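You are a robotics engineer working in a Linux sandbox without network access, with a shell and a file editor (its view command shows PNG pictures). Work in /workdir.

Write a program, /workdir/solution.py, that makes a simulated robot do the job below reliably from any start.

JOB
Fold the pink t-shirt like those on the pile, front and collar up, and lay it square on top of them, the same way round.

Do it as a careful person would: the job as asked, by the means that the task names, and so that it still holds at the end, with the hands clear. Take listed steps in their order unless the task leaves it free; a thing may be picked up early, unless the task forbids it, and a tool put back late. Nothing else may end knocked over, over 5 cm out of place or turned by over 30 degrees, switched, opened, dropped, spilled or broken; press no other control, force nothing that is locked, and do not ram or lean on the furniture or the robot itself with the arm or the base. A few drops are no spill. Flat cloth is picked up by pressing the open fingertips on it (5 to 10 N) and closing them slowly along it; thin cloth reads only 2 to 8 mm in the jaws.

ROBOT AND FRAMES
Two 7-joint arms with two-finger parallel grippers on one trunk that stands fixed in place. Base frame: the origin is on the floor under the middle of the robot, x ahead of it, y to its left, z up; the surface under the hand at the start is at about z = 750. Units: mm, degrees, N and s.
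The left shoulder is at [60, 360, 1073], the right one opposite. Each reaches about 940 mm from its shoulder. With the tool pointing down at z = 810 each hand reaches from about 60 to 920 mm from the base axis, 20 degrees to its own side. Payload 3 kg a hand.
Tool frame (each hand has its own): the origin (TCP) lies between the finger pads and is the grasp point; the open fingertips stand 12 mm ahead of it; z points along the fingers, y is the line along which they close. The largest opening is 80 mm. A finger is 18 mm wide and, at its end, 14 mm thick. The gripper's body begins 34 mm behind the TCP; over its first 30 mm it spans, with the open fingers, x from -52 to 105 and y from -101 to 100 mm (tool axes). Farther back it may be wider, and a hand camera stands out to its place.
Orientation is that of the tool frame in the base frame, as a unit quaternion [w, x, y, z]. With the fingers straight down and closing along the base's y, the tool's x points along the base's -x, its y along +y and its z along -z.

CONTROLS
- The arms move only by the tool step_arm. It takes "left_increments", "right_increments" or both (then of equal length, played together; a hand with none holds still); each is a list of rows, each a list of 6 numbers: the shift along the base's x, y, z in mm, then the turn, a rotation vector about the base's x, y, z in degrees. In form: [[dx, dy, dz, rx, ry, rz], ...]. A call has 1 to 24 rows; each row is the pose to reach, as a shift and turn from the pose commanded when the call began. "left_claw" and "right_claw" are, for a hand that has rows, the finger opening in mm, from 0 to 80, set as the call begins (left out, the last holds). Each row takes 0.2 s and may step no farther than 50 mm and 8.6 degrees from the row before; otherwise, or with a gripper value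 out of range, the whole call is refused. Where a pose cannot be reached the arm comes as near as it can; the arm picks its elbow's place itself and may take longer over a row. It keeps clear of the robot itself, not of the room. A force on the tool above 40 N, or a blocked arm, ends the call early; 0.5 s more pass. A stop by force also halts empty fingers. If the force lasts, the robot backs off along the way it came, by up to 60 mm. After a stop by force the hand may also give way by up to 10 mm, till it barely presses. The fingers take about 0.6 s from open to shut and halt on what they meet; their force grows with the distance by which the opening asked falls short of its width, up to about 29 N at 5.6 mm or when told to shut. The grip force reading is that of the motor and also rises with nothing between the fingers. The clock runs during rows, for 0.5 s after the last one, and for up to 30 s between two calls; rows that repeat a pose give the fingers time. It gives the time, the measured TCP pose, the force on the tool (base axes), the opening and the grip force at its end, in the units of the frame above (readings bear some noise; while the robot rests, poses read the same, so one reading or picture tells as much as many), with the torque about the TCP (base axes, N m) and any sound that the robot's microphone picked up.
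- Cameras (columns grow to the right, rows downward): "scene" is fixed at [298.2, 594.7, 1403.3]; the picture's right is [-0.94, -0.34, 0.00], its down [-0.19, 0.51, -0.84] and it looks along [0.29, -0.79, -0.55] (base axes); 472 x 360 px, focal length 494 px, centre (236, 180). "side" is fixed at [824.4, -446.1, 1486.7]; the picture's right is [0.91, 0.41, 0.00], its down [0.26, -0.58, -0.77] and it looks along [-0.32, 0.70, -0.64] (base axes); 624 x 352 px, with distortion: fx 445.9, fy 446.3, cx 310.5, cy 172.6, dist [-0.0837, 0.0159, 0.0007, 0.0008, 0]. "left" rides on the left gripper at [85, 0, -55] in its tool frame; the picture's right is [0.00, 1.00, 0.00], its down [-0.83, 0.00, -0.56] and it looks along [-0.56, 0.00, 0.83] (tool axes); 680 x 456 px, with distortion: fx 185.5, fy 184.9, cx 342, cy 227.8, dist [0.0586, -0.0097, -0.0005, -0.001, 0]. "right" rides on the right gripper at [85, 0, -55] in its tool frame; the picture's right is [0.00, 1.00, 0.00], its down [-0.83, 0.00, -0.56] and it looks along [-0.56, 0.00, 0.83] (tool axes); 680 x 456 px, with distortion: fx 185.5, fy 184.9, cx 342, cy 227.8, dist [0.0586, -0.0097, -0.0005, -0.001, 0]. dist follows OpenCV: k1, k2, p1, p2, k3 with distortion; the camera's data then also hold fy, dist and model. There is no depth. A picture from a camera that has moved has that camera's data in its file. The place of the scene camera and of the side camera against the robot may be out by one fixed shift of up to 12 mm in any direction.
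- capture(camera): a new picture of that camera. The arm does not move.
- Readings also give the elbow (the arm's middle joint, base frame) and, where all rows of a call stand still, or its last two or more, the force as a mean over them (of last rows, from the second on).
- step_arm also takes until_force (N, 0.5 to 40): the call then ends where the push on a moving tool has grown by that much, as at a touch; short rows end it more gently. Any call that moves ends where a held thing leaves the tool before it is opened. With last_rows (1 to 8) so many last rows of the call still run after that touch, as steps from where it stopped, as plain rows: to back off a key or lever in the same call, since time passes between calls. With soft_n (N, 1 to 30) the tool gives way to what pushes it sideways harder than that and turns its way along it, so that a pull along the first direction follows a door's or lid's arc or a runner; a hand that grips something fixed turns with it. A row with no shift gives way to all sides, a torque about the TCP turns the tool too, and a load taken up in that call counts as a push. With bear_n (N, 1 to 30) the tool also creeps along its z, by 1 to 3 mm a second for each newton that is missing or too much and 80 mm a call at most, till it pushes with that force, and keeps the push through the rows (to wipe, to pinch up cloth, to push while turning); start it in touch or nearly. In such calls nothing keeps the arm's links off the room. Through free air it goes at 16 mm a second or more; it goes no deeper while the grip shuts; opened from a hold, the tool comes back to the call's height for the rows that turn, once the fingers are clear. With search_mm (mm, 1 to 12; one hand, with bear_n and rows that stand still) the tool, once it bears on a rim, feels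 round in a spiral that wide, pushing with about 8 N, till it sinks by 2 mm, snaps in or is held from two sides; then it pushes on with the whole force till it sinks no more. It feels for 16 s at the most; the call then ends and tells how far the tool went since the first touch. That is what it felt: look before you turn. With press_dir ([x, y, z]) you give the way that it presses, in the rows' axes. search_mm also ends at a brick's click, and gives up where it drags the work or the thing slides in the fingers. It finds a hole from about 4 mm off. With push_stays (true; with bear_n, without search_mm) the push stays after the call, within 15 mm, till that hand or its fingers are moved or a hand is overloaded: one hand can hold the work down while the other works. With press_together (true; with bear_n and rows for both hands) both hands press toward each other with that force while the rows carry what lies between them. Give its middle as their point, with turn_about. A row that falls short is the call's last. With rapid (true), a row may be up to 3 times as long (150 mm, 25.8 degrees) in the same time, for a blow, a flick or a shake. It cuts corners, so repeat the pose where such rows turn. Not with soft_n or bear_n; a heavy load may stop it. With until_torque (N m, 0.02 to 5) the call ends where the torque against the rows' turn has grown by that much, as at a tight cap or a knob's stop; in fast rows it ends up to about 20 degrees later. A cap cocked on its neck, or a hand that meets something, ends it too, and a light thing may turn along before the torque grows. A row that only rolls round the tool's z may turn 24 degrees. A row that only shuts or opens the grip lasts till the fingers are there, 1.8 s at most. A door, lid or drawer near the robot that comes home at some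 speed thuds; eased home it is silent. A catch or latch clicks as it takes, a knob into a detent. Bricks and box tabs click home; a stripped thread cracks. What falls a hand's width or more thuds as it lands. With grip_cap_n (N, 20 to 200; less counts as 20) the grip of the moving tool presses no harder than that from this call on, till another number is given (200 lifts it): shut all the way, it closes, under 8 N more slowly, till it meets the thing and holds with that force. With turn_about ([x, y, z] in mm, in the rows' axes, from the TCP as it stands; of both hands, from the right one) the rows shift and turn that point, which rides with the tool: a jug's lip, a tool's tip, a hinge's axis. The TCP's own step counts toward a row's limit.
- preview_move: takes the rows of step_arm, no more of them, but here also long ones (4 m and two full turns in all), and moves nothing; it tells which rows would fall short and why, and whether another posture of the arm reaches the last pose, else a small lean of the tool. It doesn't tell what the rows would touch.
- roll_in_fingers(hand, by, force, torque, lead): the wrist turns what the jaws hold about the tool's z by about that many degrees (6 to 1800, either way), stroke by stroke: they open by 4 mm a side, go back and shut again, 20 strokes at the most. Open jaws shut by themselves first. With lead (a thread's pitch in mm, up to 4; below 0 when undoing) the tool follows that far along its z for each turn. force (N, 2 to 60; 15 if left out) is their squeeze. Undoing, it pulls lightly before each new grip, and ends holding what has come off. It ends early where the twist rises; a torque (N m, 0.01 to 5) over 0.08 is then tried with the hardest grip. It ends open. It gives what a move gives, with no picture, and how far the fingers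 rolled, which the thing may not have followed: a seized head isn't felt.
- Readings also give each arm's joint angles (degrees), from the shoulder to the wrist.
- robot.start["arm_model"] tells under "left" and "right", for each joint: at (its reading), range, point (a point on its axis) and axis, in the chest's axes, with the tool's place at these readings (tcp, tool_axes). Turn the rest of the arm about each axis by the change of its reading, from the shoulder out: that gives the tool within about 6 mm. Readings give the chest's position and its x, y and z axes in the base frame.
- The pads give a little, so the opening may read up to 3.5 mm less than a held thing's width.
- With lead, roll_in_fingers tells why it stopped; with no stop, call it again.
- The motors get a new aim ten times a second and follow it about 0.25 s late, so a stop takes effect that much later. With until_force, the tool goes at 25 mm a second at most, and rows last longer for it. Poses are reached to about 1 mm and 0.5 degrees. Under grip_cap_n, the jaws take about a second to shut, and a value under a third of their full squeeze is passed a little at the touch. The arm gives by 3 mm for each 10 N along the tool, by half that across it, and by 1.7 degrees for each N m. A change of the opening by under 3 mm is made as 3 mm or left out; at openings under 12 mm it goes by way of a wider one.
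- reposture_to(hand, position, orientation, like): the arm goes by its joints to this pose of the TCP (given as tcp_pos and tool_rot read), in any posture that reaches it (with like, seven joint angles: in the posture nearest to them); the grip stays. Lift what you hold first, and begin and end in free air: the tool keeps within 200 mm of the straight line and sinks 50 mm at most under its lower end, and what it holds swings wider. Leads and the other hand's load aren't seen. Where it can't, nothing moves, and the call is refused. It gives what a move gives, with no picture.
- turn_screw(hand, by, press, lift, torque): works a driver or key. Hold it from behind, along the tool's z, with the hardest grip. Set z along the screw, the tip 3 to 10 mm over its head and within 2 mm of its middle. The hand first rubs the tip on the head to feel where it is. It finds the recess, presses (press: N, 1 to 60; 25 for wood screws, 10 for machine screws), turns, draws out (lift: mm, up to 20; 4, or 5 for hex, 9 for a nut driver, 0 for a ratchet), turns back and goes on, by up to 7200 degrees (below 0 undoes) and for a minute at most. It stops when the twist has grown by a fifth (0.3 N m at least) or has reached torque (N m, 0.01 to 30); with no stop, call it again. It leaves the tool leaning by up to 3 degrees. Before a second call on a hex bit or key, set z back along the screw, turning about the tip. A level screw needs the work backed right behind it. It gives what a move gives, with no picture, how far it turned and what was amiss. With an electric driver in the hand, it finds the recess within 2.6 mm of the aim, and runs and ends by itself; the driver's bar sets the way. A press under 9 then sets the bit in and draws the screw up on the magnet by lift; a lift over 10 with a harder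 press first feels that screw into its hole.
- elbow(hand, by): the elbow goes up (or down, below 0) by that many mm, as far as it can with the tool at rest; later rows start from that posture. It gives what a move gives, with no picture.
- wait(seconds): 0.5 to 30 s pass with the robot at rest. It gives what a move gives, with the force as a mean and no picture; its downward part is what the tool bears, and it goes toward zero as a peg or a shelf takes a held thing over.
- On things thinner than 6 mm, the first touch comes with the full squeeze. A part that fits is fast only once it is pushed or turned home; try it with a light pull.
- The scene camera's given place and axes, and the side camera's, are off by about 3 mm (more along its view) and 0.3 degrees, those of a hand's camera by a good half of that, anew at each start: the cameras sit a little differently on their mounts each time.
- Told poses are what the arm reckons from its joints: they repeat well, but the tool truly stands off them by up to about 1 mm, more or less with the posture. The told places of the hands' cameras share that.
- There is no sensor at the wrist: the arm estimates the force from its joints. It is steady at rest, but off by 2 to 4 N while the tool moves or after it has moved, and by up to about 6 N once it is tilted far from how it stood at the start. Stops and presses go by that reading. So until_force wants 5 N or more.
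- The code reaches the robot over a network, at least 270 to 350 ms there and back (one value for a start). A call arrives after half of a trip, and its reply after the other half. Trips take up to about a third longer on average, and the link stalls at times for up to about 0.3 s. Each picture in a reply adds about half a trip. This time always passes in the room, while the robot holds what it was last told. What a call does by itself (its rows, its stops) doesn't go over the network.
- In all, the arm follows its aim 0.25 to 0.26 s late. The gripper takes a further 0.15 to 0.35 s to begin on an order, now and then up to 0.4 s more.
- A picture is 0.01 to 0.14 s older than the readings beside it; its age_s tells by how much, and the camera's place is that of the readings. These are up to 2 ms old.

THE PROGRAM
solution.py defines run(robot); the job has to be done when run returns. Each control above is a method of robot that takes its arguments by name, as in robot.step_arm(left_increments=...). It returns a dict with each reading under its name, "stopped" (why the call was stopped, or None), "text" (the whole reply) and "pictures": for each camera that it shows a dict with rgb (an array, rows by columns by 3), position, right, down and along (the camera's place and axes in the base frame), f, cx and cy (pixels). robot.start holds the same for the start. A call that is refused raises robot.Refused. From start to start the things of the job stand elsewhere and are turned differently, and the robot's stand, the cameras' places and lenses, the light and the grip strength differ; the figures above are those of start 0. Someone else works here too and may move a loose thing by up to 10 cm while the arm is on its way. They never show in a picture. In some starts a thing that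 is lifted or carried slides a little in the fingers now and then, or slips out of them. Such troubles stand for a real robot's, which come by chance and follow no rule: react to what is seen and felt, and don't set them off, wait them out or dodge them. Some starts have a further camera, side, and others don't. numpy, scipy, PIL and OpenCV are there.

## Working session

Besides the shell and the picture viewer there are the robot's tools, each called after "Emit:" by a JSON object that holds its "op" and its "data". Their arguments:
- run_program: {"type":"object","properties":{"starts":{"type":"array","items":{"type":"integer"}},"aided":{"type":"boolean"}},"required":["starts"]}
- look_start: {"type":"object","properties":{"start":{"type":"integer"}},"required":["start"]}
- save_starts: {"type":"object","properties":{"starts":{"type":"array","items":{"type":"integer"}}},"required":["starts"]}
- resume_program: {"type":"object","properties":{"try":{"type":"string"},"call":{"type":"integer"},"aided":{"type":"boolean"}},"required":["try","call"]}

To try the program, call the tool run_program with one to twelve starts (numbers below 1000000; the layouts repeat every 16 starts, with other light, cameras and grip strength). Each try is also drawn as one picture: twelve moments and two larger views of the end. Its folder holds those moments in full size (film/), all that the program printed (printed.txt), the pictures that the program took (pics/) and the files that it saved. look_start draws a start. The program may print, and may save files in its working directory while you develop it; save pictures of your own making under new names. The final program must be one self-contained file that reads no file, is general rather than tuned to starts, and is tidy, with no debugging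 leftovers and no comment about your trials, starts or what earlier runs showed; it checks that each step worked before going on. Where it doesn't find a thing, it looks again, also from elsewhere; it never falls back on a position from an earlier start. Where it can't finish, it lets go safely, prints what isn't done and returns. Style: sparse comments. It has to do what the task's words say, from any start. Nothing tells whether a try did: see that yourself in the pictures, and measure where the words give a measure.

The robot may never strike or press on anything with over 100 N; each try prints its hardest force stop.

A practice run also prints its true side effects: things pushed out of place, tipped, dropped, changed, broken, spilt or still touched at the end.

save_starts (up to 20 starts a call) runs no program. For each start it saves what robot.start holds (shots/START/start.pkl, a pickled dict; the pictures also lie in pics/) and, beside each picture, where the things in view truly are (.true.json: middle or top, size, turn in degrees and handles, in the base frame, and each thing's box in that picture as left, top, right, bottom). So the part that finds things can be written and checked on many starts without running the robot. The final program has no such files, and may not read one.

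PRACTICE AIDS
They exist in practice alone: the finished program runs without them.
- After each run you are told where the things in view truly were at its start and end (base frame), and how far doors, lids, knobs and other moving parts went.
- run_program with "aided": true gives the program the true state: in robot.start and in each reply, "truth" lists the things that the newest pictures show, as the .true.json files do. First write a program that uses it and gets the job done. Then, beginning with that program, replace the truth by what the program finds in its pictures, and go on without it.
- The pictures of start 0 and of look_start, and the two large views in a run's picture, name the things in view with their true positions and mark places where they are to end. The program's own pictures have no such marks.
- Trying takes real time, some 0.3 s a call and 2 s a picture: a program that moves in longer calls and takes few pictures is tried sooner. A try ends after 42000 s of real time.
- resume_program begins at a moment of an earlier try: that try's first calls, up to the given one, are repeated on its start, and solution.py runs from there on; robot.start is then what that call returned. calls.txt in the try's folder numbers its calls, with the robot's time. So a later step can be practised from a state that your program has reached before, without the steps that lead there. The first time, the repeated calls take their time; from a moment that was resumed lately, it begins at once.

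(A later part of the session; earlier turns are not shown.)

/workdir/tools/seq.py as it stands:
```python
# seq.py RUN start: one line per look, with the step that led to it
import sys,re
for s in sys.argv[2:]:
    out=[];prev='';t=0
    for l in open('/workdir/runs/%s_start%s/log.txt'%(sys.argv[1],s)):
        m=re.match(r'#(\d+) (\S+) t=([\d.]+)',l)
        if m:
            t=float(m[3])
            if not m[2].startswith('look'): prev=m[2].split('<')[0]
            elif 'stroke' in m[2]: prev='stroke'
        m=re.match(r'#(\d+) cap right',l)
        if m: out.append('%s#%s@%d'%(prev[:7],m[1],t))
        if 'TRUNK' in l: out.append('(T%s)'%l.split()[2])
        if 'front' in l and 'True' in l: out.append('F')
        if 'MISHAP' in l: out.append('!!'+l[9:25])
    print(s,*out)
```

Emit:
{"op": "run_program", "data": {"starts": [160,161,162,164,165,166,167,168,169,170,173,175], "aided": true}}

```text
start 160: the program ran to its end; ended at 231 s after 93 calls; force stops 0; side effects: none; picture: runs/021_start160/film.png
truly, at the start (base frame, mm): pink t-shirt middle [602.0, 41.0, 772.0], its own corners (two of the hem, then the upper outer ends) [[549.0, 25.0, 753.0], [607.0, 46.0, 752.0], [627.0, -25.0, 751.0], [574.0, 161.0, 751.0]], the middle of its top edge [652.0, 70.0, 752.0], 22% lying open; folded teal t-shirt middle [540.0, -414.0, 781.0], turned -89.0 degrees; folded cream t-shirt middle [550.0, -410.0, 760.0], turned -91.0 degrees
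truly, at the end (base frame, mm): pink t-shirt middle [518.0, -409.0, 806.0], its own corners (two of the hem, then the upper outer ends) [[612.0, -329.0, 803.0], [636.0, -477.0, 807.0], [545.0, -368.0, 813.0], [540.0, -455.0, 806.0]], the middle of its top edge [637.0, -383.0, 793.0], 27% lying open; folded teal t-shirt middle [540.0, -414.0, 781.0], turned -89.0 degrees; folded cream t-shirt middle [550.0, -410.0, 760.0], turned -91.0 degrees; perforated press basket middle [605.0, -660.0, 775.0], turned -90.0 degrees; black press plate middle [495.0, -675.0, 765.0], turned -90.0 degrees; pomegranate half middle [390.0, -685.0, 763.0], turned -90.0 degrees; steel juice pan middle [588.0, -775.0, 760.0], turned -90.0 degrees; white drain disc middle [455.0, -775.0, 754.0], turned -90.0 degrees
truly, parts that move: door lever turns from 0 (shut) to 40 (open) degrees: -0 at the start, -0 to -0 on the way, -0 at the end
done 230 6719

start 161: the program ran to its end; ended at 323 s after 122 calls; force stops 0; side effects: none; picture: runs/021_start161/film.png
truly, at the start (base frame, mm): pink t-shirt middle [644.0, 26.0, 772.0], its own corners (two of the hem, then the upper outer ends) [[592.0, 6.0, 753.0], [649.0, 31.0, 752.0], [672.0, -38.0, 751.0], [608.0, 144.0, 751.0]], the middle of its top edge [692.0, 58.0, 752.0], 22% lying open; folded teal t-shirt middle [640.0, -414.0, 781.0], turned -89.0 degrees; folded cream t-shirt middle [650.0, -410.0, 760.0], turned -91.0 degrees
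truly, at the end (base frame, mm): pink t-shirt middle [629.0, -415.0, 807.0], its own corners (two of the hem, then the upper outer ends) [[744.0, -341.0, 796.0], [723.0, -462.0, 799.0], [633.0, -372.0, 816.0], [658.0, -444.0, 816.0]], the middle of its top edge [744.0, -434.0, 793.0], 27% lying open; folded teal t-shirt middle [640.0, -414.0, 781.0], turned -89.0 degrees; folded cream t-shirt middle [650.0, -410.0, 760.0], turned -91.0 degrees; perforated press basket middle [705.0, -660.0, 775.0], turned -90.0 degrees; black press plate middle [595.0, -675.0, 765.0], turned -90.0 degrees; pomegranate half middle [490.0, -685.0, 763.0], turned -90.0 degrees; steel juice pan middle [688.0, -775.0, 760.0], turned -90.0 degrees; white drain disc middle [555.0, -775.0, 754.0], turned -90.0 degrees
truly, parts that move: light switch rocker turns from -7 (shut) to 7 (open) degrees: 7 at the start, 7 to 7 on the way, 7 at the end
cap 322 8330

start 162: the program ran to its end; ended at 235 s after 97 calls; force stops 0; side effects: none; picture: runs/021_start162/film.png
truly, at the start (base frame, mm): pink t-shirt middle [646.0, -221.0, 772.0], its own corners (two of the hem, then the upper outer ends) [[605.0, -259.0, 753.0], [648.0, -214.0, 752.0], [696.0, -270.0, 751.0], [569.0, -125.0, 751.0]], the middle of its top edge [679.0, -174.0, 752.0], 21% lying open; folded teal t-shirt middle [540.0, -664.0, 781.0], turned -89.0 degrees; folded cream t-shirt middle [550.0, -660.0, 760.0], turned -91.0 degrees
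truly, at the end (base frame, mm): pink t-shirt middle [520.0, -673.0, 807.0], its own corners (two of the hem, then the upper outer ends) [[658.0, -615.0, 799.0], [596.0, -711.0, 803.0], [514.0, -641.0, 805.0], [518.0, -740.0, 810.0]], the middle of its top edge [638.0, -682.0, 793.0], 26% lying open; folded teal t-shirt middle [540.0, -664.0, 781.0], turned -89.0 degrees; folded cream t-shirt middle [550.0, -660.0, 760.0], turned -91.0 degrees; perforated press basket middle [605.0, -910.0, 775.0], turned -90.0 degrees; black press plate middle [495.0, -925.0, 765.0], turned -90.0 degrees; pomegranate half middle [390.0, -935.0, 763.0], turned -90.0 degrees; steel juice pan middle [588.0, -1025.0, 760.0], turned -90.0 degrees; white drain disc middle [455.0, -1025.0, 754.0], turned -90.0 degrees
cap 234 6879

start 164: the program ran to its end; ended at 314 s after 100 calls; force stops 0; side effects: pink tee is still touched; picture: runs/021_start164/film.png
truly, at the start (base frame, mm): pink t-shirt middle [727.0, 237.0, 772.0], its own corners (two of the hem, then the upper outer ends) [[698.0, 190.0, 753.0], [727.0, 244.0, 752.0], [789.0, 204.0, 751.0], [626.0, 308.0, 752.0]], the middle of its top edge [745.0, 292.0, 752.0], 22% lying open
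truly, at the end (base frame, mm): pink t-shirt middle [769.0, 274.0, 762.0], its own corners (two of the hem, then the upper outer ends) [[768.0, 87.0, 771.0], [771.0, 78.0, 761.0], [631.0, 344.0, 760.0], [686.0, 370.0, 770.0]], the middle of its top edge [814.0, 463.0, 752.0], 39% lying open; folded cream t-shirt middle [962.0, -43.0, 760.0], turned -46.0 degrees; folded teal t-shirt middle [958.0, -53.0, 781.0], turned -44.0 degrees
truly, parts that move: door lever turns from 0 (shut) to 40 (open) degrees: -0 at the start, -0 to -0 on the way, -0 at the end
cap 314 9002

start 165: the program ran to its end; ended at 313 s after 117 calls; force stops 0; side effects: pink tee is still touched; picture: runs/021_start165/film.png
truly, at the start (base frame, mm): pink t-shirt middle [587.0, -282.0, 772.0], its own corners (two of the hem, then the upper outer ends) [[532.0, -290.0, 753.0], [592.0, -278.0, 752.0], [601.0, -351.0, 751.0], [577.0, -159.0, 751.0]], the middle of its top edge [641.0, -261.0, 752.0], 22% lying open; folded teal t-shirt middle [540.0, -714.0, 781.0], turned -89.0 degrees; folded cream t-shirt middle [550.0, -710.0, 760.0], turned -91.0 degrees
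truly, at the end (base frame, mm): pink t-shirt middle [596.0, -46.0, 779.0], its own corners (two of the hem, then the upper outer ends) [[445.0, -243.0, 754.0], [499.0, -41.0, 759.0], [720.0, 151.0, 891.0], [505.0, -185.0, 753.0]], the middle of its top edge [620.0, 24.0, 752.0], 36% lying open
cap 313 8790

start 166: the program ran to its end; ended at 204 s after 83 calls; force stops 0; side effects: none; picture: runs/021_start166/film.png
truly, at the start (base frame, mm): pink t-shirt middle [650.0, -221.0, 772.0], its own corners (two of the hem, then the upper outer ends) [[607.0, -256.0, 753.0], [653.0, -215.0, 752.0], [698.0, -273.0, 751.0], [579.0, -121.0, 751.0]], the middle of its top edge [686.0, -176.0, 752.0], 22% lying open; folded teal t-shirt middle [590.0, -614.0, 781.0], turned -89.0 degrees; folded cream t-shirt middle [600.0, -610.0, 760.0], turned -91.0 degrees
truly, at the end (base frame, mm): pink t-shirt middle [565.0, -622.0, 805.0], its own corners (two of the hem, then the upper outer ends) [[663.0, -570.0, 793.0], [664.0, -673.0, 793.0], [566.0, -583.0, 813.0], [574.0, -669.0, 806.0]], the middle of its top edge [685.0, -608.0, 793.0], 27% lying open; folded teal t-shirt middle [590.0, -614.0, 781.0], turned -89.0 degrees; folded cream t-shirt middle [600.0, -610.0, 760.0], turned -91.0 degrees; perforated press basket middle [655.0, -860.0, 775.0], turned -90.0 degrees; black press plate middle [545.0, -875.0, 765.0], turned -90.0 degrees; pomegranate half middle [440.0, -885.0, 763.0], turned -90.0 degrees; steel juice pan middle [638.0, -975.0, 760.0], turned -90.0 degrees; white drain disc middle [505.0, -975.0, 754.0], turned -90.0 degrees
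done 203 6014

start 167: the program ran to its end; ended at 224 s after 105 calls; force stops 6, the hardest at 66 N; side effects: pink tee on the floor; picture: runs/021_start167/film.png
truly, at the start (base frame, mm): pink t-shirt middle [570.0, -221.0, 772.0], its own corners (two of the hem, then the upper outer ends) [[520.0, -246.0, 753.0], [574.0, -215.0, 752.0], [605.0, -282.0, 751.0], [522.0, -108.0, 751.0]], the middle of its top edge [615.0, -184.0, 752.0], 22% lying open; folded teal t-shirt middle [540.0, -614.0, 781.0], turned -89.0 degrees; folded cream t-shirt middle [550.0, -610.0, 760.0], turned -91.0 degrees
truly, at the end (base frame, mm): pink t-shirt middle [682.0, 163.0, 15.0], its own corners (two of the hem, then the upper outer ends) [[702.0, 20.0, 9.0], [584.0, 130.0, 15.0], [783.0, 43.0, 10.0], [647.0, 304.0, 16.0]], the middle of its top edge [705.0, 232.0, 30.0], 34% lying open
truly, parts that move: door lever turns from 0 (shut) to 40 (open) degrees: -0 at the start, -0 to -0 on the way, -0 at the end
trouble the pink t-shirt is not in view 222 6802

start 168: the program ran to its end; ended at 255 s after 100 calls; force stops 0; side effects: none; picture: runs/021_start168/film.png
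truly, at the start (base frame, mm): pink t-shirt middle [642.0, 240.0, 772.0], its own corners (two of the hem, then the upper outer ends) [[606.0, 198.0, 753.0], [644.0, 247.0, 752.0], [698.0, 198.0, 751.0], [554.0, 326.0, 751.0]], the middle of its top edge [669.0, 292.0, 752.0], 22% lying open
truly, at the end (base frame, mm): pink t-shirt middle [849.0, -139.0, 807.0], its own corners (two of the hem, then the upper outer ends) [[853.0, -55.0, 801.0], [962.0, -144.0, 798.0], [857.0, -96.0, 808.0], [893.0, -147.0, 799.0]], the middle of its top edge [948.0, -56.0, 794.0], 25% lying open; folded teal t-shirt middle [874.0, -131.0, 781.0], turned -54.0 degrees; folded cream t-shirt middle [877.0, -120.0, 760.0], turned -53.0 degrees; pomegranate half middle [972.0, -421.0, 763.0], turned -45.0 degrees
truly, parts that move: door lever turns from 0 (shut) to 40 (open) degrees: -0 at the start, -0 to -0 on the way, -0 at the end
cap 254 7440

start 169: the program ran to its end; ended at 250 s after 95 calls; force stops 0; side effects: none; picture: runs/021_start169/film.png
truly, at the start (base frame, mm): pink t-shirt middle [644.0, -182.0, 772.0], its own corners (two of the hem, then the upper outer ends) [[598.0, -213.0, 753.0], [648.0, -175.0, 752.0], [687.0, -237.0, 751.0], [582.0, -75.0, 751.0]], the middle of its top edge [684.0, -139.0, 752.0], 22% lying open; light switch rocker middle [1036.0, -50.0, 1193.0], turned to 7.0 degrees (shut -7.0, open 7.0); folded teal t-shirt middle [590.0, -664.0, 781.0], turned -89.0 degrees; folded cream t-shirt middle [600.0, -660.0, 760.0], turned -91.0 degrees
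truly, at the end (base frame, mm): pink t-shirt middle [565.0, -666.0, 806.0], its own corners (two of the hem, then the upper outer ends) [[662.0, -618.0, 799.0], [694.0, -727.0, 800.0], [553.0, -643.0, 808.0], [568.0, -720.0, 797.0]], the middle of its top edge [677.0, -649.0, 793.0], 27% lying open; folded teal t-shirt middle [590.0, -664.0, 781.0], turned -89.0 degrees; folded cream t-shirt middle [600.0, -660.0, 760.0], turned -91.0 degrees; perforated press basket middle [655.0, -910.0, 775.0], turned -90.0 degrees; black press plate middle [545.0, -925.0, 765.0], turned -90.0 degrees; pomegranate half middle [440.0, -935.0, 763.0], turned -90.0 degrees; steel juice pan middle [638.0, -1025.0, 760.0], turned -90.0 degrees; white drain disc middle [505.0, -1025.0, 754.0], turned -90.0 degrees
truly, parts that move: light switch rocker turns from -7 (shut) to 7 (open) degrees: 7 at the start, 7 to 7 on the way, 7 at the end; door lever turns from 0 (shut) to 40 (open) degrees: -0 at the start, -0 to -0 on the way, -0 at the end
done 249 7247

start 170: the program ran to its end; ended at 121 s after 57 calls; force stops 4, the hardest at 61 N; side effects: pink tee is still touched; picture: runs/021_start170/film.png
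truly, at the start (base frame, mm): pink t-shirt middle [550.0, -251.0, 772.0], its own corners (two of the hem, then the upper outer ends) [[496.0, -264.0, 753.0], [555.0, -246.0, 752.0], [570.0, -318.0, 751.0], [529.0, -130.0, 752.0]], the middle of its top edge [602.0, -226.0, 752.0], 22% lying open; folded teal t-shirt middle [490.0, -614.0, 781.0], turned -89.0 degrees; folded cream t-shirt middle [500.0, -610.0, 760.0], turned -91.0 degrees; light switch rocker middle [936.0, 0.0, 1193.0], turned to 7.0 degrees (shut -7.0, open 7.0)
truly, at the end (base frame, mm): pink t-shirt middle [553.0, 129.0, 768.0], its own corners (two of the hem, then the upper outer ends) [[586.0, 34.0, 1027.0], [600.0, 5.0, 752.0], [427.0, 119.0, 592.0], [579.0, 199.0, 718.0]], the middle of its top edge [603.0, 139.0, 615.0], 17% lying open; light switch rocker middle [936.0, 0.0, 1193.0], turned to 7.0 degrees (shut -7.0, open 7.0); door lever middle [972.0, 362.0, 1021.0], turned to -0.0 degrees (shut 0.0, open 40.0)
truly, parts that move: light switch rocker turns from -7 (shut) to 7 (open) degrees: 7 at the start, 7 to 7 on the way, 7 at the end; door lever turns from 0 (shut) to 40 (open) degrees: -0 at the start, -0 to -0 on the way, -0 at the end
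trouble the arms cannot get at the pink t-shirt 121 4287

start 173: the program ran to its end; ended at 223 s after 90 calls; force stops 0; side effects: none; picture: runs/021_start173/film.png
truly, at the start (base frame, mm): pink t-shirt middle [701.0, -206.0, 772.0], its own corners (two of the hem, then the upper outer ends) [[660.0, -244.0, 753.0], [703.0, -199.0, 752.0], [752.0, -254.0, 751.0], [622.0, -111.0, 752.0]], the middle of its top edge [733.0, -158.0, 752.0], 22% lying open
truly, at the end (base frame, mm): pink t-shirt middle [618.0, -618.0, 807.0], its own corners (two of the hem, then the upper outer ends) [[707.0, -565.0, 803.0], [704.0, -661.0, 797.0], [629.0, -589.0, 811.0], [633.0, -668.0, 811.0]], the middle of its top edge [735.0, -620.0, 793.0], 25% lying open; folded teal t-shirt middle [640.0, -615.0, 781.0], turned -89.0 degrees; folded cream t-shirt middle [650.0, -611.0, 760.0], turned -91.0 degrees; perforated press basket middle [705.0, -860.0, 775.0], turned -90.0 degrees; black press plate middle [595.0, -875.0, 765.0], turned -90.0 degrees; pomegranate half middle [490.0, -885.0, 763.0], turned -90.0 degrees; steel juice pan middle [688.0, -975.0, 760.0], turned -90.0 degrees; white drain disc middle [555.0, -975.0, 754.0], turned -90.0 degrees
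cap 222 6645

start 175: the program ran to its end; ended at 184 s after 78 calls; force stops 0; side effects: none; picture: runs/021_start175/film.png
truly, at the start (base frame, mm): pink t-shirt middle [668.0, -224.0, 772.0], its own corners (two of the hem, then the upper outer ends) [[615.0, -240.0, 753.0], [673.0, -219.0, 752.0], [692.0, -290.0, 751.0], [641.0, -104.0, 751.0]], the middle of its top edge [719.0, -196.0, 752.0], 22% lying open; folded teal t-shirt middle [640.0, -664.0, 781.0], turned -89.0 degrees; folded cream t-shirt middle [650.0, -660.0, 760.0], turned -91.0 degrees
truly, at the end (base frame, mm): pink t-shirt middle [621.0, -669.0, 806.0], its own corners (two of the hem, then the upper outer ends) [[737.0, -600.0, 796.0], [732.0, -734.0, 793.0], [618.0, -632.0, 801.0], [625.0, -721.0, 801.0]], the middle of its top edge [737.0, -669.0, 793.0], 28% lying open; folded teal t-shirt middle [640.0, -664.0, 781.0], turned -89.0 degrees; folded cream t-shirt middle [650.0, -660.0, 760.0], turned -91.0 degrees; perforated press basket middle [705.0, -910.0, 775.0], turned -90.0 degrees; black press plate middle [595.0, -925.0, 765.0], turned -90.0 degrees; pomegranate half middle [490.0, -935.0, 763.0], turned -90.0 degrees; steel juice pan middle [688.0, -1025.0, 760.0], turned -90.0 degrees; white drain disc middle [555.0, -1025.0, 754.0], turned -90.0 degrees
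done 184 5758
```

```bash
cd /workdir; python tools/seq.py 021 160 161 162 164 165 166 167 168 169 170 173 175; cut -c1-230 runs/021_start170/log.txt | tail -52
```

```text
160 #3@2 view_fr#5@6 (T13.9) take_lo#10@24 stretch#23@64 (T22.5) stretch#33@90 (T26.1) stretch#42@115 (T8.3) lay_by_#49@134 (T3.3) fold#55@146 fold#61@158 fold#67@171 fold#73@189 view_fr#75@193 view_fr#82@216 flaws#84@218 flaws#86@220 F view_fr#89@226 flaws#91@228 flaws#93@230 F
161 #3@2 view_fr#5@6 (T12.4) take_lo#9@20 !!the cloth slippe stretch#29@80 (T15.2) !!the cloth slippe set_dow#40@109 (T14.2) take_lo#45@127 stretch#58@169 (T27.8) stretch#68@194 (T11.3) lay_by_#75@216 (T1.8) fold#81@228 fold#87@243 fold#93@259 fold#102@277 view_fr#104@288 view_fr#111@308 flaws#113@310 flaws#115@312 F view_fr#118@318 flaws#120@319 flaws#122@322 F
162 #3@2 view_fr#5@6 (T14.2) take_lo#14@35 !!the cloth slippe take_lo#20@58 stretch#29@81 (T21.3) stretch#39@107 (T14.6) stretch#48@127 (T8.4) lay_by_#56@147 (T2.7) fold#63@161 fold#69@177 fold#76@193 view_fr#78@196 view_fr#86@217 flaws#88@219 flaws#90@221 F view_fr#93@230 flaws#95@231 flaws#97@234 F
164 #3@3 view_fr#5@6 (T13.8) take_lo#9@22 stretch#23@61 (T21.2) !!the cloth slippe take_lo#31@89 stretch#39@111 (T27.0) stretch#47@135 (T39.3) take_lo#51@152 stretch#64@193 (T28.6) take_lo#69@207 stretch#82@249 (T21.3) !!the cloth slippe take_lo#89@275 stretch#98@298 (T30.6)
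165 #3@2 view_fr#5@5 (T14.2) take_lo#15@39 stretch#23@57 (T12.7) stretch#32@83 (T5.3) lay_by_#39@105 (T2.5) fold#45@118 fold#52@139 fold#58@152 fold#65@172 view_fr#67@175 view_fr#75@196 flaws#77@198 flaws#79@200 view_fr#82@208 flaws#84@211 flaws#86@212 F !!its size differs (T8.1) take_lo#98@254 stretch#106@276 (T28.7) take_lo#116@309
166 #3@2 view_fr#5@5 (T13.9) take_lo#14@35 stretch#22@58 (T24.0) stretch#31@81 (T7.6) lay_by_#38@101 (T3.2) fold#44@115 fold#50@130 fold#56@143 fold#63@166 view_fr#65@169 view_fr#72@190 flaws#74@192 flaws#76@194 F view_fr#79@199 flaws#81@201 flaws#83@203 F
167 #3@2 view_fr#5@6 (T12.8) !!stopped in row 9 !!an arm fell shor set_dow#16@27 (T14.2) take_lo#21@46 !!stopped in row 9 set_dow#32@71 (T16.1) take_lo#38@87 put_dow#42@95 (T14.5) !!an arm fell shor !!an arm fell shor set_dow#56@125 (T17.9) take_lo#64@144 put_dow#68@153 (T10.3) !!stopped in row 9 !!stopped in row 4 set_dow#79@173 (T19.7) take_lo#87@196 !!an arm fell shor set_dow#95@207 set_dow#99@210 set_dow#102@218 set_dow#105@222
168 #3@2 view_fr#5@6 (T14.5) take_lo#9@19 stretch#22@60 (T22.2) stretch#32@86 (T22.6) stretch#42@109 (T13.1) lay_by_#49@132 (T3.4) fold#55@146 fold#61@159 fold#67@177 view_fr#69@179 view_fr#78@205 F F
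169 #3@1 view_fr#5@5 (T12.5) take_lo#14@38 stretch#22@61 (T33.1) take_lo#34@93 stretch#42@115 (T27.3) stretch#50@138 (T9.3) lay_by_#57@162 (T3.0) fold#63@179 fold#69@193 fold#75@211 view_fr#77@215 view_fr#84@236 flaws#86@239 flaws#88@240 F view_fr#91@246 flaws#93@247 flaws#95@249 F
170 #3@1 view_fr#5@4 (T12.5) !!stopped in row 8 !!stopped in row 3 set_dow#16@25 (T13.1) !!stopped in row 8 set_dow#26@46 (T11.1) !!stopped in row 8 set_dow#37@69 (T16.0) !!stopped in row 8 set_dow#47@88 (T14.7) take_lo#54@105 !!stopped in row 8
173 #3@2 view_fr#5@5 (T12.8) take_lo#14@38 stretch#23@62 (T19.8) stretch#33@87 (T16.9) stretch#42@113 (T11.1) lay_by_#49@135 (T2.8) fold#55@149 fold#61@165 fold#68@180 view_fr#70@183 view_fr#79@206 flaws#81@209 flaws#83@210 F view_fr#86@218 flaws#88@220 flaws#90@222 F
175 #3@2 view_fr#5@5 (T12.8) take_lo#13@31 stretch#22@51 (T19.5) stretch#31@75 (T10.4) lay_by_#38@96 (T4.1) fold#44@107 fold#50@122 fold#57@145 view_fr#59@148 view_fr#67@170 flaws#69@172 flaws#71@174 F view_fr#74@180 flaws#76@182 flaws#78@183 F
  place 41.3 [380,30] -45.0
#19 take_lowest_point<open_out t=38.3 +2.4 24r 138s l [404,136,1150] f[1,2,0] g60.1 j3=-42 | r [418,-20,1144] f[-2,-1,-1] g6.2 j3=26 stopped in row 8 (left hand): the force on the tool passed its limit at 52 N (the readings are fr
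  MISHAP stopped in row 8 (left hand): the force on the tool passed its limit at 52 N (the readings are from after the stop) (hand on the other arm); the comma
#20 set_down<recover t=40.5 +2.2 6r 82s r [418,-20,873] f[1,-1,0] g6.2 j3=26 
#21 set_down<recover t=42.2 +1.7 2r 63s l [404,136,1190] f[0,1,0] g46.0 j3=-40 | r [418,-20,912] f[0,-1,0] g46.3 j3=28 
#22 set_down<recover t=43.6 +1.4 3r 30s l [412,234,1260] f[-1,0,1] g46.0 j3=-40 
#23 set_down<recover t=45.0 +1.4 3r 3s r [425,-120,982] f[-2,0,1] g46.3 j3=23 
#24 look<recover t=46.9 +1.9 5r 5s l [563,-62,1163] f[-2,0,2] g46.0 j3=-48 | r [563,-421,1164] f[0,2,2] g46.3 j3=6 
#26 cap right [[489,-41,752],[414,0,753],[420,36,751],[372,-69,751]] neck [395,-32,766] open 0.19 top 832.0
  SHIRT err 52.2 [337.9,31.4] -4.0 scale [86,86] crease [0,400] area 27.6
  TRUNK err 11.1 [407.3,-29.4] 247.9 scale [45.1,44.9]
#27 press<pinch t=51.0 +4.1 9r 56s l [491,393,1162] f[0,1,1] g46.0 j3=-56 | r [456,8,776] f[-1,0,3] g42.2 j3=19 
#28 press<pinch t=52.0 +1.0 1r 64s r [456,8,774] f[-1,0,4] g42.2 j3=19 
#29 pinch<pick_up t=57.9 +5.9 1r 372s r [456,8,773] f[-1,0,4] g7.4 j3=19 
  place 41.3 [380,30] -45.0
#30 take_lowest_point<open_out t=60.4 +2.5 24r 89s l [404,175,1150] f[2,1,0] g60.1 j3=-38 | r [408,20,1155] f[-1,0,0] g6.4 j3=35 stopped in row 8 (right hand): the force on the tool passed its limit at 57 N (the readings are from 
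  MISHAP stopped in row 8 (right hand): the force on the tool passed its limit at 57 N (the readings are from after the stop) (hand on the other arm); the comm
#31 set_down<recover t=62.5 +2.1 6r 83s r [408,19,871] f[-1,0,0] g6.4 j3=32 
#32 set_down<recover t=64.2 +1.7 2r 61s l [404,174,1190] f[0,1,-1] g46.0 j3=-36 | r [408,19,912] f[-2,-1,0] g46.4 j3=35 
#33 set_down<recover t=65.6 +1.4 3r 40s l [416,271,1260] f[1,1,0] g46.0 j3=-39 
#34 set_down<recover t=67.1 +1.5 3r 3s r [413,-80,982] f[-1,-1,0] g46.4 j3=32 
#35 look<recover t=69.2 +2.1 5r 5s l [564,-63,1161] f[1,0,0] g46.0 j3=-43 | r [564,-423,1161] f[-1,0,-1] g46.4 j3=12 
#37 cap right [[381,42,752],[371,6,761],[358,25,751],[441,-21,751]] neck [416,-41,780] open 0.17 top 863.0
  SHIRT err 45.9 [296.9,25.5] 36.0 scale [86,86] crease [0,400] area 24.7
  TRUNK err 16.0 [411.5,-5.2] 144.8 scale [47.5,38.7]
#38 press<pinch t=74.2 +5.0 9r 99s l [483,449,1162] f[1,0,0] g46.0 j3=-56 | r [380,40,778] f[-2,1,7] g41.9 j3=28 
#39 pinch<pick_up t=75.6 +1.4 1r 85s r [380,39,777] f[-2,-2,6] g7.4 j3=28 
  place 41.3 [380,30] -45.0
#40 take_lowest_point<open_out t=78.2 +2.6 24r 144s l [398,183,1149] f[0,4,1] g60.1 j3=-34 | r [381,28,1178] f[0,0,0] g6.1 j3=41 stopped in row 8 (left hand): the arm was blocked (hand on the other arm); the commanded pose is now 
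  MISHAP stopped in row 8 (left hand): the arm was blocked (hand on the other arm); the commanded pose is now the measured one
#41 set_down<recover t=80.5 +2.3 7r 104s r [380,27,872] f[0,1,0] g6.1 j3=40 
#42 set_down<recover t=82.1 +1.6 2r 70s l [398,183,1190] f[0,1,1] g46.0 j3=-32 | r [381,27,912] f[0,0,0] g46.1 j3=44 
#43 set_down<recover t=84.4 +2.3 3r 53s l [420,279,1259] f[-1,1,1] g46.0 j3=-36 
#44 set_down<recover t=86.0 +1.6 3r 4s r [383,-71,981] f[-1,-1,-1] g46.1 j3=39 
#45 look<recover t=88.7 +2.7 5r 6s l [564,-63,1161] f[0,0,0] g46.0 j3=-37 | r [565,-420,1162] f[1,-1,-1] g46.1 j3=22 
#47 cap right [[370,40,753],[391,1,752],[367,28,753],[403,96,751]] neck [401,5,752] open 0.2 top 849.0
  SHIRT err 46.8 [303.8,39.8] 26.0 scale [86,86] crease [0,400] area 40.6
  TRUNK err 14.7 [365.2,80.2] 209.0 scale [41.6,71.7]
#48 press<pinch t=93.3 +4.6 7r 78s l [442,47,774] f[-1,0,1] g42.0 j3=-26 | r [491,-326,1161] f[-1,0,0] g46.1 j3=25 
#49 press<pinch t=94.3 +1.0 1r 51s l [442,48,773] f[-2,1,2] g42.0 j3=-26 
#50 press<pinch t=95.4 +1.1 1r 55s l [442,47,771] f[0,2,5] g41.9 j3=-25 
#51 pinch<pick_up t=97.6 +2.2 1r 127s l [442,47,772] f[-1,1,5] g7.9 j3=-25 
  place 74.8 [440,-310] 60.0
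#52 take_lowest_point<open_out t=103.6 +6.0 24r 253s l [683,111,992] f[-1,-1,2] g6.8 j3=-28 | r [484,-353,1086] f[0,-1,0] g60.1 j3=23 
#53 take_lowest_point<open_out t=105.8 +2.2 3r 96s l [740,207,892] f[-1,1,0] g6.8 j3=-27 | r [558,-166,1052] f[-1,0,-1] g60.1 j3=35 
#54 cap right [[695,48,752],[679,112,752],[716,286,674],[708,211,761]] neck [748,236,829] open 0.2 top 901.0
#55 press<pinch t=109.7 +3.9 8r 178s r [701,53,764] f[-1,-1,3] g42.0 j3=32 
#56 pinch<take_lowest_point t=115.6 +5.9 1r 247s r [700,54,764] f[-1,0,4] g4.5 j3=32 
  place 41.3 [380,30] -45.0
#57 take_lowest_point<open_out t=120.6 +5.0 24r 173s l [586,137,1030] f[-4,-4,6] g60.1 j3=56 | r [574,46,1048] f[-6,3,4] g4.3 j3=61 stopped in row 8 (left hand): the arm was blocked (arm near the other arm); the commanded pose is 
  MISHAP stopped in row 8 (left hand): the arm was blocked (arm near the other arm); the commanded pose is now the measured one
trouble the arms cannot get at the pink t-shirt
```

```bash
cd /workdir && grep -n -E "MISHAP|stopped in|reposture" runs/021_start167/log.txt | cut -c1-200 | head -30
```

```text
12:#8 take_lowest_point<open_out t=14.8 +2.7 24r 183s l [440,109,1149] f[5,0,-4] g60.1 j3=7 | r [441,-38,1205] f[-9,1,4] g7.3 j3=20 stopped in row 9 (left hand): the force on the tool passed its limit
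13:  MISHAP stopped in row 9 (left hand): the force on the tool passed its limit at 66 N (the readings are from after the stop) (hand on the other arm); the comma
16:  MISHAP an arm fell short
17:#10 set_down<recover t=19.6 +3.3 9r 162s r [428,-3,1213] f[-2,-4,1] g7.6 j3=-51 stopped in row 3 (left hand): the force on the tool passed its limit at 54 N (the readings are from after the 
35:#25 take_lowest_point<open_out t=60.7 +4.5 24r 194s l [546,145,1070] f[-1,-3,1] g59.7 j3=92 | r [479,30,1145] f[-4,2,0] g4.3 j3=-51 stopped in row 9 (left hand): the arm was blocked (hand on the ot
36:  MISHAP stopped in row 9 (left hand): the arm was blocked (hand on the other arm); the commanded pose is now the measured one
64:  MISHAP an arm fell short
67:  MISHAP an arm fell short
70:#52 set_down<recover t=120.3 +1.2 3r 3s l [430,154,1179] f[0,2,-1] g45.9 j3=2 stopped in row 2 (left hand): the force on the tool passed its limit at 40 N (the readings are from after the 
93:#71 take_lowest_point<open_out t=162.3 +2.6 24r 118s l [435,158,1147] f[1,3,-7] g60.4 j3=1 | r [436,8,1202] f[-4,-7,5] g7.6 j3=-52 stopped in row 9 (left hand): the force on the tool passed its lim
94:  MISHAP stopped in row 9 (left hand): the force on the tool passed its limit at 56 N (the readings are from after the stop) (hand on the other arm); the comma
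96:#72 take_lowest_point<open_out t=163.9 +1.6 19r 60s l [425,138,1147] f[1,1,-1] g60.4 j3=2 | r [424,19,1240] f[0,0,-2] g7.6 j3=-51 stopped in row 4 (right hand): the force on the tool passed its lim
97:  MISHAP stopped in row 4 (right hand): the force on the tool passed its limit at 54 N (the readings are from after the stop); the commanded pose is now the me
98:#73 set_down<recover t=165.3 +1.4 8r 54s r [429,16,1197] f[0,0,-1] g7.6 j3=-50 stopped in row 3 (left hand): the force on the tool passed its limit at 51 N (the readings are from after the 
116:  MISHAP an arm fell short
124:#97 reposture right 4.7 [-6.4,26.8,-11.2,66.5,1.4,98.7,-16.9]
```

```bash
cd /workdir && sed -n '8,135p' runs/021_start167/log.txt | grep -v -E "TRUNK|SHIRT|press<" | cut -c1-175
```

```text
#7 pinch<pick_up t=12.1 +2.4 1r 162s r [553,-274,776] f[0,2,4] g8.2 j3=6 
  place 32.1 [400,50] -45.0
#8 take_lowest_point<open_out t=14.8 +2.7 24r 183s l [440,109,1149] f[5,0,-4] g60.1 j3=7 | r [441,-38,1205] f[-9,1,4] g7.3 j3=20 stopped in row 9 (left hand): the force on the
  MISHAP stopped in row 9 (left hand): the force on the tool passed its limit at 66 N (the readings are from after the stop) (hand on the other arm); the comma
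  place 32.1 [400,50] -45.0
#9 take_lowest_point<open_out t=16.3 +1.5 19r 83s l [412,108,1150] f[6,11,4] g60.1 j3=6 | r [424,-2,1264] f[-6,-13,-5] g7.3 j3=22 
  MISHAP an arm fell short
#10 set_down<recover t=19.6 +3.3 9r 162s r [428,-3,1213] f[-2,-4,1] g7.6 j3=-51 stopped in row 3 (left hand): the force on the tool passed its limit at 54 N (the readings are 
#11 set_down<recover t=21.4 +1.8 2r 69s l [409,115,1171] f[0,0,0] g45.9 j3=7 | r [427,-2,1252] f[-1,0,-1] g45.5 j3=-50 
#12 set_down<recover t=22.9 +1.5 3r 35s l [411,213,1241] f[0,-3,0] g45.9 j3=0 
#13 set_down<recover t=24.4 +1.5 3r 3s r [437,-102,1322] f[-2,1,-1] g45.5 j3=-46 
#14 look<recover t=27.2 +2.8 6r 6s l [584,-36,1162] f[1,0,-1] g45.9 j3=9 | r [584,-394,1162] f[0,0,-1] g45.5 j3=-73 
#16 cap right [[506,-27,759],[507,-23,762],[549,61,754],[373,-7,751]] neck [418,52,752] open 0.2 top 839.0
#18 pinch<pick_up t=37.9 +5.9 1r 380s l [373,63,776] f[0,-2,4] g7.3 j3=7 
  place 70.3 [460,-310] 60.0
#19 take_lowest_point<open_out t=44.6 +6.7 24r 293s l [704,110,992] f[1,-1,0] g5.0 j3=8 | r [501,-347,1085] f[0,1,-1] g59.4 j3=-62 
#20 take_lowest_point<open_out t=46.4 +1.8 3r 57s l [760,207,894] f[0,-3,2] g5.0 j3=6 | r [577,-162,1051] f[-1,1,0] g59.4 j3=-69 
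#21 cap right [[627,77,752],[598,34,752],[648,66,817],[791,245,710]] neck [766,166,829] open 0.21 top 896.0
#24 pinch<take_lowest_point t=56.2 +5.9 1r 234s r [603,16,764] f[0,0,7] g4.3 j3=-29 
  place 32.1 [400,50] -45.0
#25 take_lowest_point<open_out t=60.7 +4.5 24r 194s l [546,145,1070] f[-1,-3,1] g59.7 j3=92 | r [479,30,1145] f[-4,2,0] g4.3 j3=-51 stopped in row 9 (left hand): the arm was b
  MISHAP stopped in row 9 (left hand): the arm was blocked (hand on the other arm); the commanded pose is now the measured one
#26 set_down<recover t=63.1 +2.4 6r 68s r [482,28,982] f[-1,0,0] g4.3 j3=-49 
#27 set_down<recover t=65.0 +1.9 2r 49s l [550,147,1109] f[1,-1,-1] g45.5 j3=97 | r [482,28,1022] f[0,1,-1] g45.9 j3=-50 
#28 set_down<recover t=66.7 +1.7 3r 18s l [554,237,1179] f[0,-2,-1] g45.5 j3=109 
#29 set_down<recover t=68.1 +1.4 3r 4s r [464,-69,1092] f[-1,3,-1] g45.9 j3=-48 
#30 look<recover t=71.0 +2.9 6r 7s l [630,133,1161] f[0,-3,0] g45.5 j3=63 | r [627,-230,1162] f[-1,1,0] g45.9 j3=-64 
#32 cap right [[447,8,770],[519,-17,766],[415,12,751],[532,156,685]] neck [412,134,752] open 0.21 top 841.0
#35 pinch<pick_up t=78.2 +2.5 1r 123s l [445,32,774] f[0,-1,4] g8.9 j3=40 
  place 70.3 [460,-310] 60.0
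#36 take_lowest_point<open_out t=84.8 +6.6 24r 352s l [706,116,991] f[0,-1,0] g7.3 j3=68 | r [501,-348,1086] f[-1,2,-1] g60.1 j3=-62 
#37 take_lowest_point<open_out t=87.5 +2.7 3r 158s l [764,213,892] f[1,-1,0] g7.3 j3=60 | r [577,-162,1052] f[0,1,0] g60.1 j3=-64 
#38 cap right [[759,216,864],[685,170,740],[771,248,847],[760,223,539]] neck [757,196,715] open 0.11 top 910.0
#39 put_down<open_out t=92.1 +4.6 15r 249s l [553,-48,812] f[1,-2,1] g6.9 j3=45 | r [572,-430,1162] f[0,0,-1] g60.1 j3=-81 
#40 look<let_go t=95.3 +3.2 6r 154s l [632,131,1162] f[0,0,0] g45.9 j3=63 | r [627,-229,1162] f[-1,0,-1] g60.1 j3=-66 
#42 cap right [[545,-75,784],[668,-118,755],[533,-49,762],[640,-82,751]] neck [613,-33,782] open 0.16 top 841.0
#47 pinch<pick_up t=105.6 +2.7 1r 227s r [562,-19,785] f[-2,-2,12] g8.2 j3=-40 
  place 32.1 [400,50] -45.0
#48 take_lowest_point<open_out t=110.0 +4.4 24r 209s l [430,147,1144] f[2,12,0] g59.7 j3=3 | r [432,32,1240] f[-2,-12,-2] g6.9 j3=-52 
  MISHAP an arm fell short
  place 32.1 [400,50] -45.0
#49 take_lowest_point<open_out t=111.2 +1.2 19r 58s l [430,147,1144] f[2,12,0] g59.7 j3=3 | r [432,33,1240] f[-3,-12,-2] g6.9 j3=-52 
  MISHAP an arm fell short
#50 set_down<recover t=113.0 +1.8 8r 77s r [434,30,1217] f[-2,-18,21] g6.9 j3=-35 
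#51 set_down<recover t=119.1 +6.1 2r 111s l [432,153,1173] f[12,22,-20] g45.9 j3=3 | r [430,31,1256] f[-14,-21,18] g41.9 j3=-34 
#52 set_down<recover t=120.3 +1.2 3r 3s l [430,154,1179] f[0,2,-1] g45.9 j3=2 stopped in row 2 (left hand): the force on the tool passed its limit at 40 N (the readings are fr
#53 set_down<recover t=122.5 +2.2 3r 5s r [435,-67,1325] f[0,0,0] g45.9 j3=-33 
#54 look<recover t=125.4 +2.9 6r 6s l [628,130,1161] f[-1,-2,-1] g45.9 j3=1 | r [623,-227,1161] f[-1,0,0] g45.9 j3=-50 
#56 cap right [[529,45,785],[456,155,743],[498,-41,756],[405,52,751]] neck [391,19,773] open 0.22 top 830.0
#61 pinch<pick_up t=136.1 +3.1 1r 133s l [494,43,768] f[1,-2,5] g5.6 j3=3 
  place 70.3 [460,-310] 60.0
#62 take_lowest_point<open_out t=142.1 +6.0 24r 208s l [704,113,991] f[1,-1,-1] g5.0 j3=16 | r [498,-344,1084] f[-1,1,0] g59.7 j3=-56 
#63 take_lowest_point<open_out t=144.3 +2.2 3r 76s l [760,208,893] f[1,-1,0] g5.0 j3=13 | r [574,-161,1050] f[-1,1,0] g59.7 j3=-58 
#64 cap right [[760,191,899],[805,124,766],[719,184,822],[832,177,607]] neck [749,217,640] open 0.15 top 906.0
#65 put_down<open_out t=149.6 +5.3 15r 180s l [551,-50,812] f[0,-1,0] g5.0 j3=0 | r [569,-428,1160] f[-1,0,0] g59.7 j3=-71 
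#66 look<let_go t=153.1 +3.5 6r 107s l [628,130,1162] f[0,-2,0] g46.2 j3=-3 | r [624,-230,1160] f[-2,1,0] g59.7 j3=-62 
#68 cap right [[579,-32,827],[620,29,769],[580,-93,818],[631,10,751]] neck [602,-53,760] open 0.18 top 837.0
#70 pinch<pick_up t=159.7 +3.1 1r 174s r [532,-93,778] f[-1,3,10] g8.2 j3=-36 
  place 32.1 [400,50] -45.0
#71 take_lowest_point<open_out t=162.3 +2.6 24r 118s l [435,158,1147] f[1,3,-7] g60.4 j3=1 | r [436,8,1202] f[-4,-7,5] g7.6 j3=-52 stopped in row 9 (left hand): the force on t
  MISHAP stopped in row 9 (left hand): the force on the tool passed its limit at 56 N (the readings are from after the stop) (hand on the other arm); the comma
  place 32.1 [400,50] -45.0
#72 take_lowest_point<open_out t=163.9 +1.6 19r 60s l [425,138,1147] f[1,1,-1] g60.4 j3=2 | r [424,19,1240] f[0,0,-2] g7.6 j3=-51 stopped in row 4 (right hand): the force on t
  MISHAP stopped in row 4 (right hand): the force on the tool passed its limit at 54 N (the readings are from after the stop); the commanded pose is now the me
#73 set_down<recover t=165.3 +1.4 8r 54s r [429,16,1197] f[0,0,-1] g7.6 j3=-50 stopped in row 3 (left hand): the force on the tool passed its limit at 51 N (the readings are f
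#74 set_down<recover t=167.7 +2.4 2r 63s l [422,145,1170] f[1,-2,1] g46.2 j3=2 | r [429,18,1238] f[-1,-1,0] g45.5 j3=-49 
#75 set_down<recover t=169.2 +1.5 3r 5s l [428,244,1240] f[0,-1,0] g46.2 j3=-3 
#76 set_down<recover t=170.7 +1.5 3r 4s r [433,-82,1308] f[0,1,0] g45.5 j3=-44 
#77 look<recover t=173.7 +3.0 6r 6s l [627,130,1163] f[1,-1,-1] g46.2 j3=-1 | r [627,-228,1162] f[0,0,0] g45.5 j3=-66 
#79 cap right [[368,33,752],[445,-75,752],[346,-33,757],[398,32,756]] neck [521,126,763] open 0.23 top 825.0
#84 pinch<pick_up t=187.5 +5.9 1r 243s l [374,6,768] f[-1,0,5] g8.9 j3=6 
  place 70.3 [460,-310] 60.0
#85 take_lowest_point<open_out t=193.3 +5.8 24r 201s l [704,111,992] f[0,-2,0] g7.3 j3=11 | r [501,-347,1086] f[0,-1,1] g59.7 j3=-63 
#86 take_lowest_point<open_out t=196.0 +2.7 3r 81s l [759,208,892] f[2,-1,-1] g7.3 j3=8 | r [577,-161,1052] f[-2,-1,0] g59.7 j3=-106 
#87 cap right [[782,202,852],[710,99,757],[764,244,863],[726,122,751]] neck [760,84,775] open 0.19 top 897.0
  MISHAP an arm fell short
#89 set_down<recover t=200.4 +1.8 1r 45s l [760,209,872] f[1,-1,0] g7.3 j3=8 
#90 set_down<recover t=202.3 +1.9 2r 49s l [760,210,911] f[1,-1,-1] g46.2 j3=8 | r [722,12,915] f[0,1,-1] g45.5 j3=-91 
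#91 set_down<recover t=203.8 +1.5 3r 26s l [724,281,982] f[0,-1,-1] g46.2 j3=9 
#92 set_down<recover t=205.2 +1.4 3r 5s r [692,-78,986] f[0,1,0] g45.5 j3=-84 
#93 look<recover t=207.8 +2.6 7r 7s l [628,130,1162] f[0,0,0] g46.2 j3=1 | r [628,-231,1161] f[-1,1,0] g45.5 j3=-77 
#95 cap right [[702,20,9],[584,130,15],[783,43,10],[647,304,16]] neck [705,232,30] open 0.34 top 57.0
#96 look<find_shirt t=210.8 +3.0 3r 5s l [623,-118,1162] f[0,-2,0] g46.2 j3=7 | r [683,-531,1162] f[-2,0,-1] g45.5 j3=-82 
#97 reposture right 4.7 [-6.4,26.8,-11.2,66.5,1.4,98.7,-16.9]
#99 cap right [[702,20,9],[584,130,15],[783,43,10],[647,304,16]] neck [705,232,30] open 0.34 top 57.0
#100 look<find_shirt t=218.6 +3.1 2r 5s l [539,-204,1162] f[0,-1,1] g46.2 j3=9 | r [621,-658,1163] f[0,1,-1] g45.5 j3=-15 
#102 cap right [[702,20,9],[584,130,15],[783,43,10],[647,304,16]] neck [705,232,30] open 0.34 top 57.0
#103 look<find_shirt t=222.4 +3.8 3r 7s l [682,30,1162] f[0,-1,0] g46.2 j3=4 | r [684,-329,1163] f[-1,2,-2] g45.5 j3=-3 
#105 cap right [[702,20,9],[584,130,15],[783,43,10],[647,304,16]] neck [705,232,30] open 0.34 top 57.0
trouble the pink t-shirt is not in view
```

```bash
cd /workdir && for s in 161 162 164; do echo == $s; grep -B5 "MISHAP" runs/021_start$s/log.txt | cut -c1-170; done
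```

```text
== 161
#16 press<pinch t=39.4 +3.0 8r 120s l [595,91,764] f[0,-2,5] g41.8 j3=20 
#17 pinch<take_lowest_point t=45.3 +5.9 1r 208s l [595,91,764] f[1,1,4] g4.4 j3=20 
  place 74.7 [830,-10] 0
#18 stretch_and_lay<open_out t=48.4 +3.1 6r 100s l [482,200,1152] f[2,-1,0] g4.4 j3=26 | r [481,-220,1152] f[0,2,1] g3.4 j3=25 
#19 stretch_and_lay<open_out t=52.2 +3.8 12r 152s l [482,270,1152] f[0,-1,0] g0.0 j3=21 | r [481,-290,1152] f[1,1,0] g3.4 j3=20 stopped in row 12 (left hand): the held th
  MISHAP the cloth slipped out
--
#30 press<pinch t=84.9 +4.1 9r 35s l [659,124,766] f[0,-1,5] g42.2 j3=23 | r [836,-255,765] f[-1,1,4] g41.8 j3=21 
#31 pinch<lay_by_corners t=90.8 +5.9 1r 240s l [658,124,766] f[1,0,6] g4.8 j3=23 | r [836,-255,765] f[0,0,5] g5.4 j3=21 
  place 74.7 [830,-10] 0
#32 stretch_and_lay<lay_by_corners t=94.0 +3.2 7r 143s l [480,190,1152] f[0,0,1] g4.8 j3=33 | r [480,-210,1151] f[0,0,0] g5.1 j3=35 
#33 stretch_and_lay<lay_by_corners t=97.7 +3.7 14r 139s l [480,250,1152] f[1,-2,1] g4.4 j3=29 | r [480,-270,1151] f[0,1,0] g0.0 j3=30 stopped in row 12 (left hand): the f
  MISHAP the cloth slipped out
== 162
#15 press<pinch t=38.5 +2.9 7r 91s r [508,-165,764] f[0,-1,3] g41.9 j3=8 
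#16 pinch<take_lowest_point t=44.3 +5.8 1r 200s r [508,-165,764] f[0,-1,2] g4.1 j3=8 
  place 82.0 [760,-250] 10
#17 stretch_and_lay<open_out t=47.4 +3.1 7r 139s l [380,-107,1152] f[2,0,0] g3.4 j3=32 | r [452,-515,1152] f[-1,-1,-1] g4.0 j3=-11 
#18 stretch_and_lay<open_out t=51.1 +3.7 13r 168s l [368,-34,1152] f[1,0,0] g3.4 j3=27 | r [464,-586,1152] f[0,0,-2] g0.0 j3=-17 stopped in row 13 (right hand): the held 
  MISHAP the cloth slipped out
== 164
#26 pinch<lay_by_corners t=73.3 +5.9 1r 169s l [878,487,764] f[1,1,6] g4.1 j3=-13 | r [715,34,764] f[-3,1,8] g5.2 j3=18 
  place 44.4 [810,280] -10
#27 stretch_and_lay<lay_by_corners t=76.8 +3.5 9r 130s l [503,548,1153] f[0,0,-1] g3.7 j3=-1 | r [430,132,1150] f[-2,1,-1] g4.4 j3=37 
#28 stretch_and_lay<lay_by_corners t=79.4 +2.6 12r 102s l [511,595,1152] f[1,0,0] g3.7 j3=-4 | r [422,85,1150] f[-1,1,-2] g3.3 j3=35 stopped in row 9 (right hand): the he
#29 stretch_and_lay<lay_by_corners t=83.1 +3.7 10r 149s l [850,521,778] f[1,1,2] g3.7 j3=1 | r [766,38,778] f[-1,0,-1] g0.0 j3=18 
  MISHAP the cloth slipped out
--
#84 pinch<lay_by_corners t=260.5 +5.8 1r 106s l [696,428,764] f[-2,0,7] g4.8 j3=-22 | r [766,41,765] f[-1,-2,4] g5.5 j3=27 
  place 44.4 [810,280] -10
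#85 stretch_and_lay<lay_by_corners t=263.1 +2.6 7r 54s l [497,525,1151] f[0,0,1] g4.4 j3=-36 | r [431,157,1152] f[0,1,-2] g5.2 j3=39 
#86 stretch_and_lay<lay_by_corners t=266.1 +3.0 16r 73s l [507,581,1151] f[1,1,-1] g4.4 j3=-42 | r [423,102,1151] f[-1,2,1] g3.3 j3=39 stopped in row 10 (right hand): the
#87 stretch_and_lay<lay_by_corners t=269.8 +3.7 10r 101s l [849,505,779] f[1,2,0] g4.4 j3=-25 | r [768,55,779] f[-1,0,1] g0.0 j3=20 
  MISHAP the cloth slipped out
```

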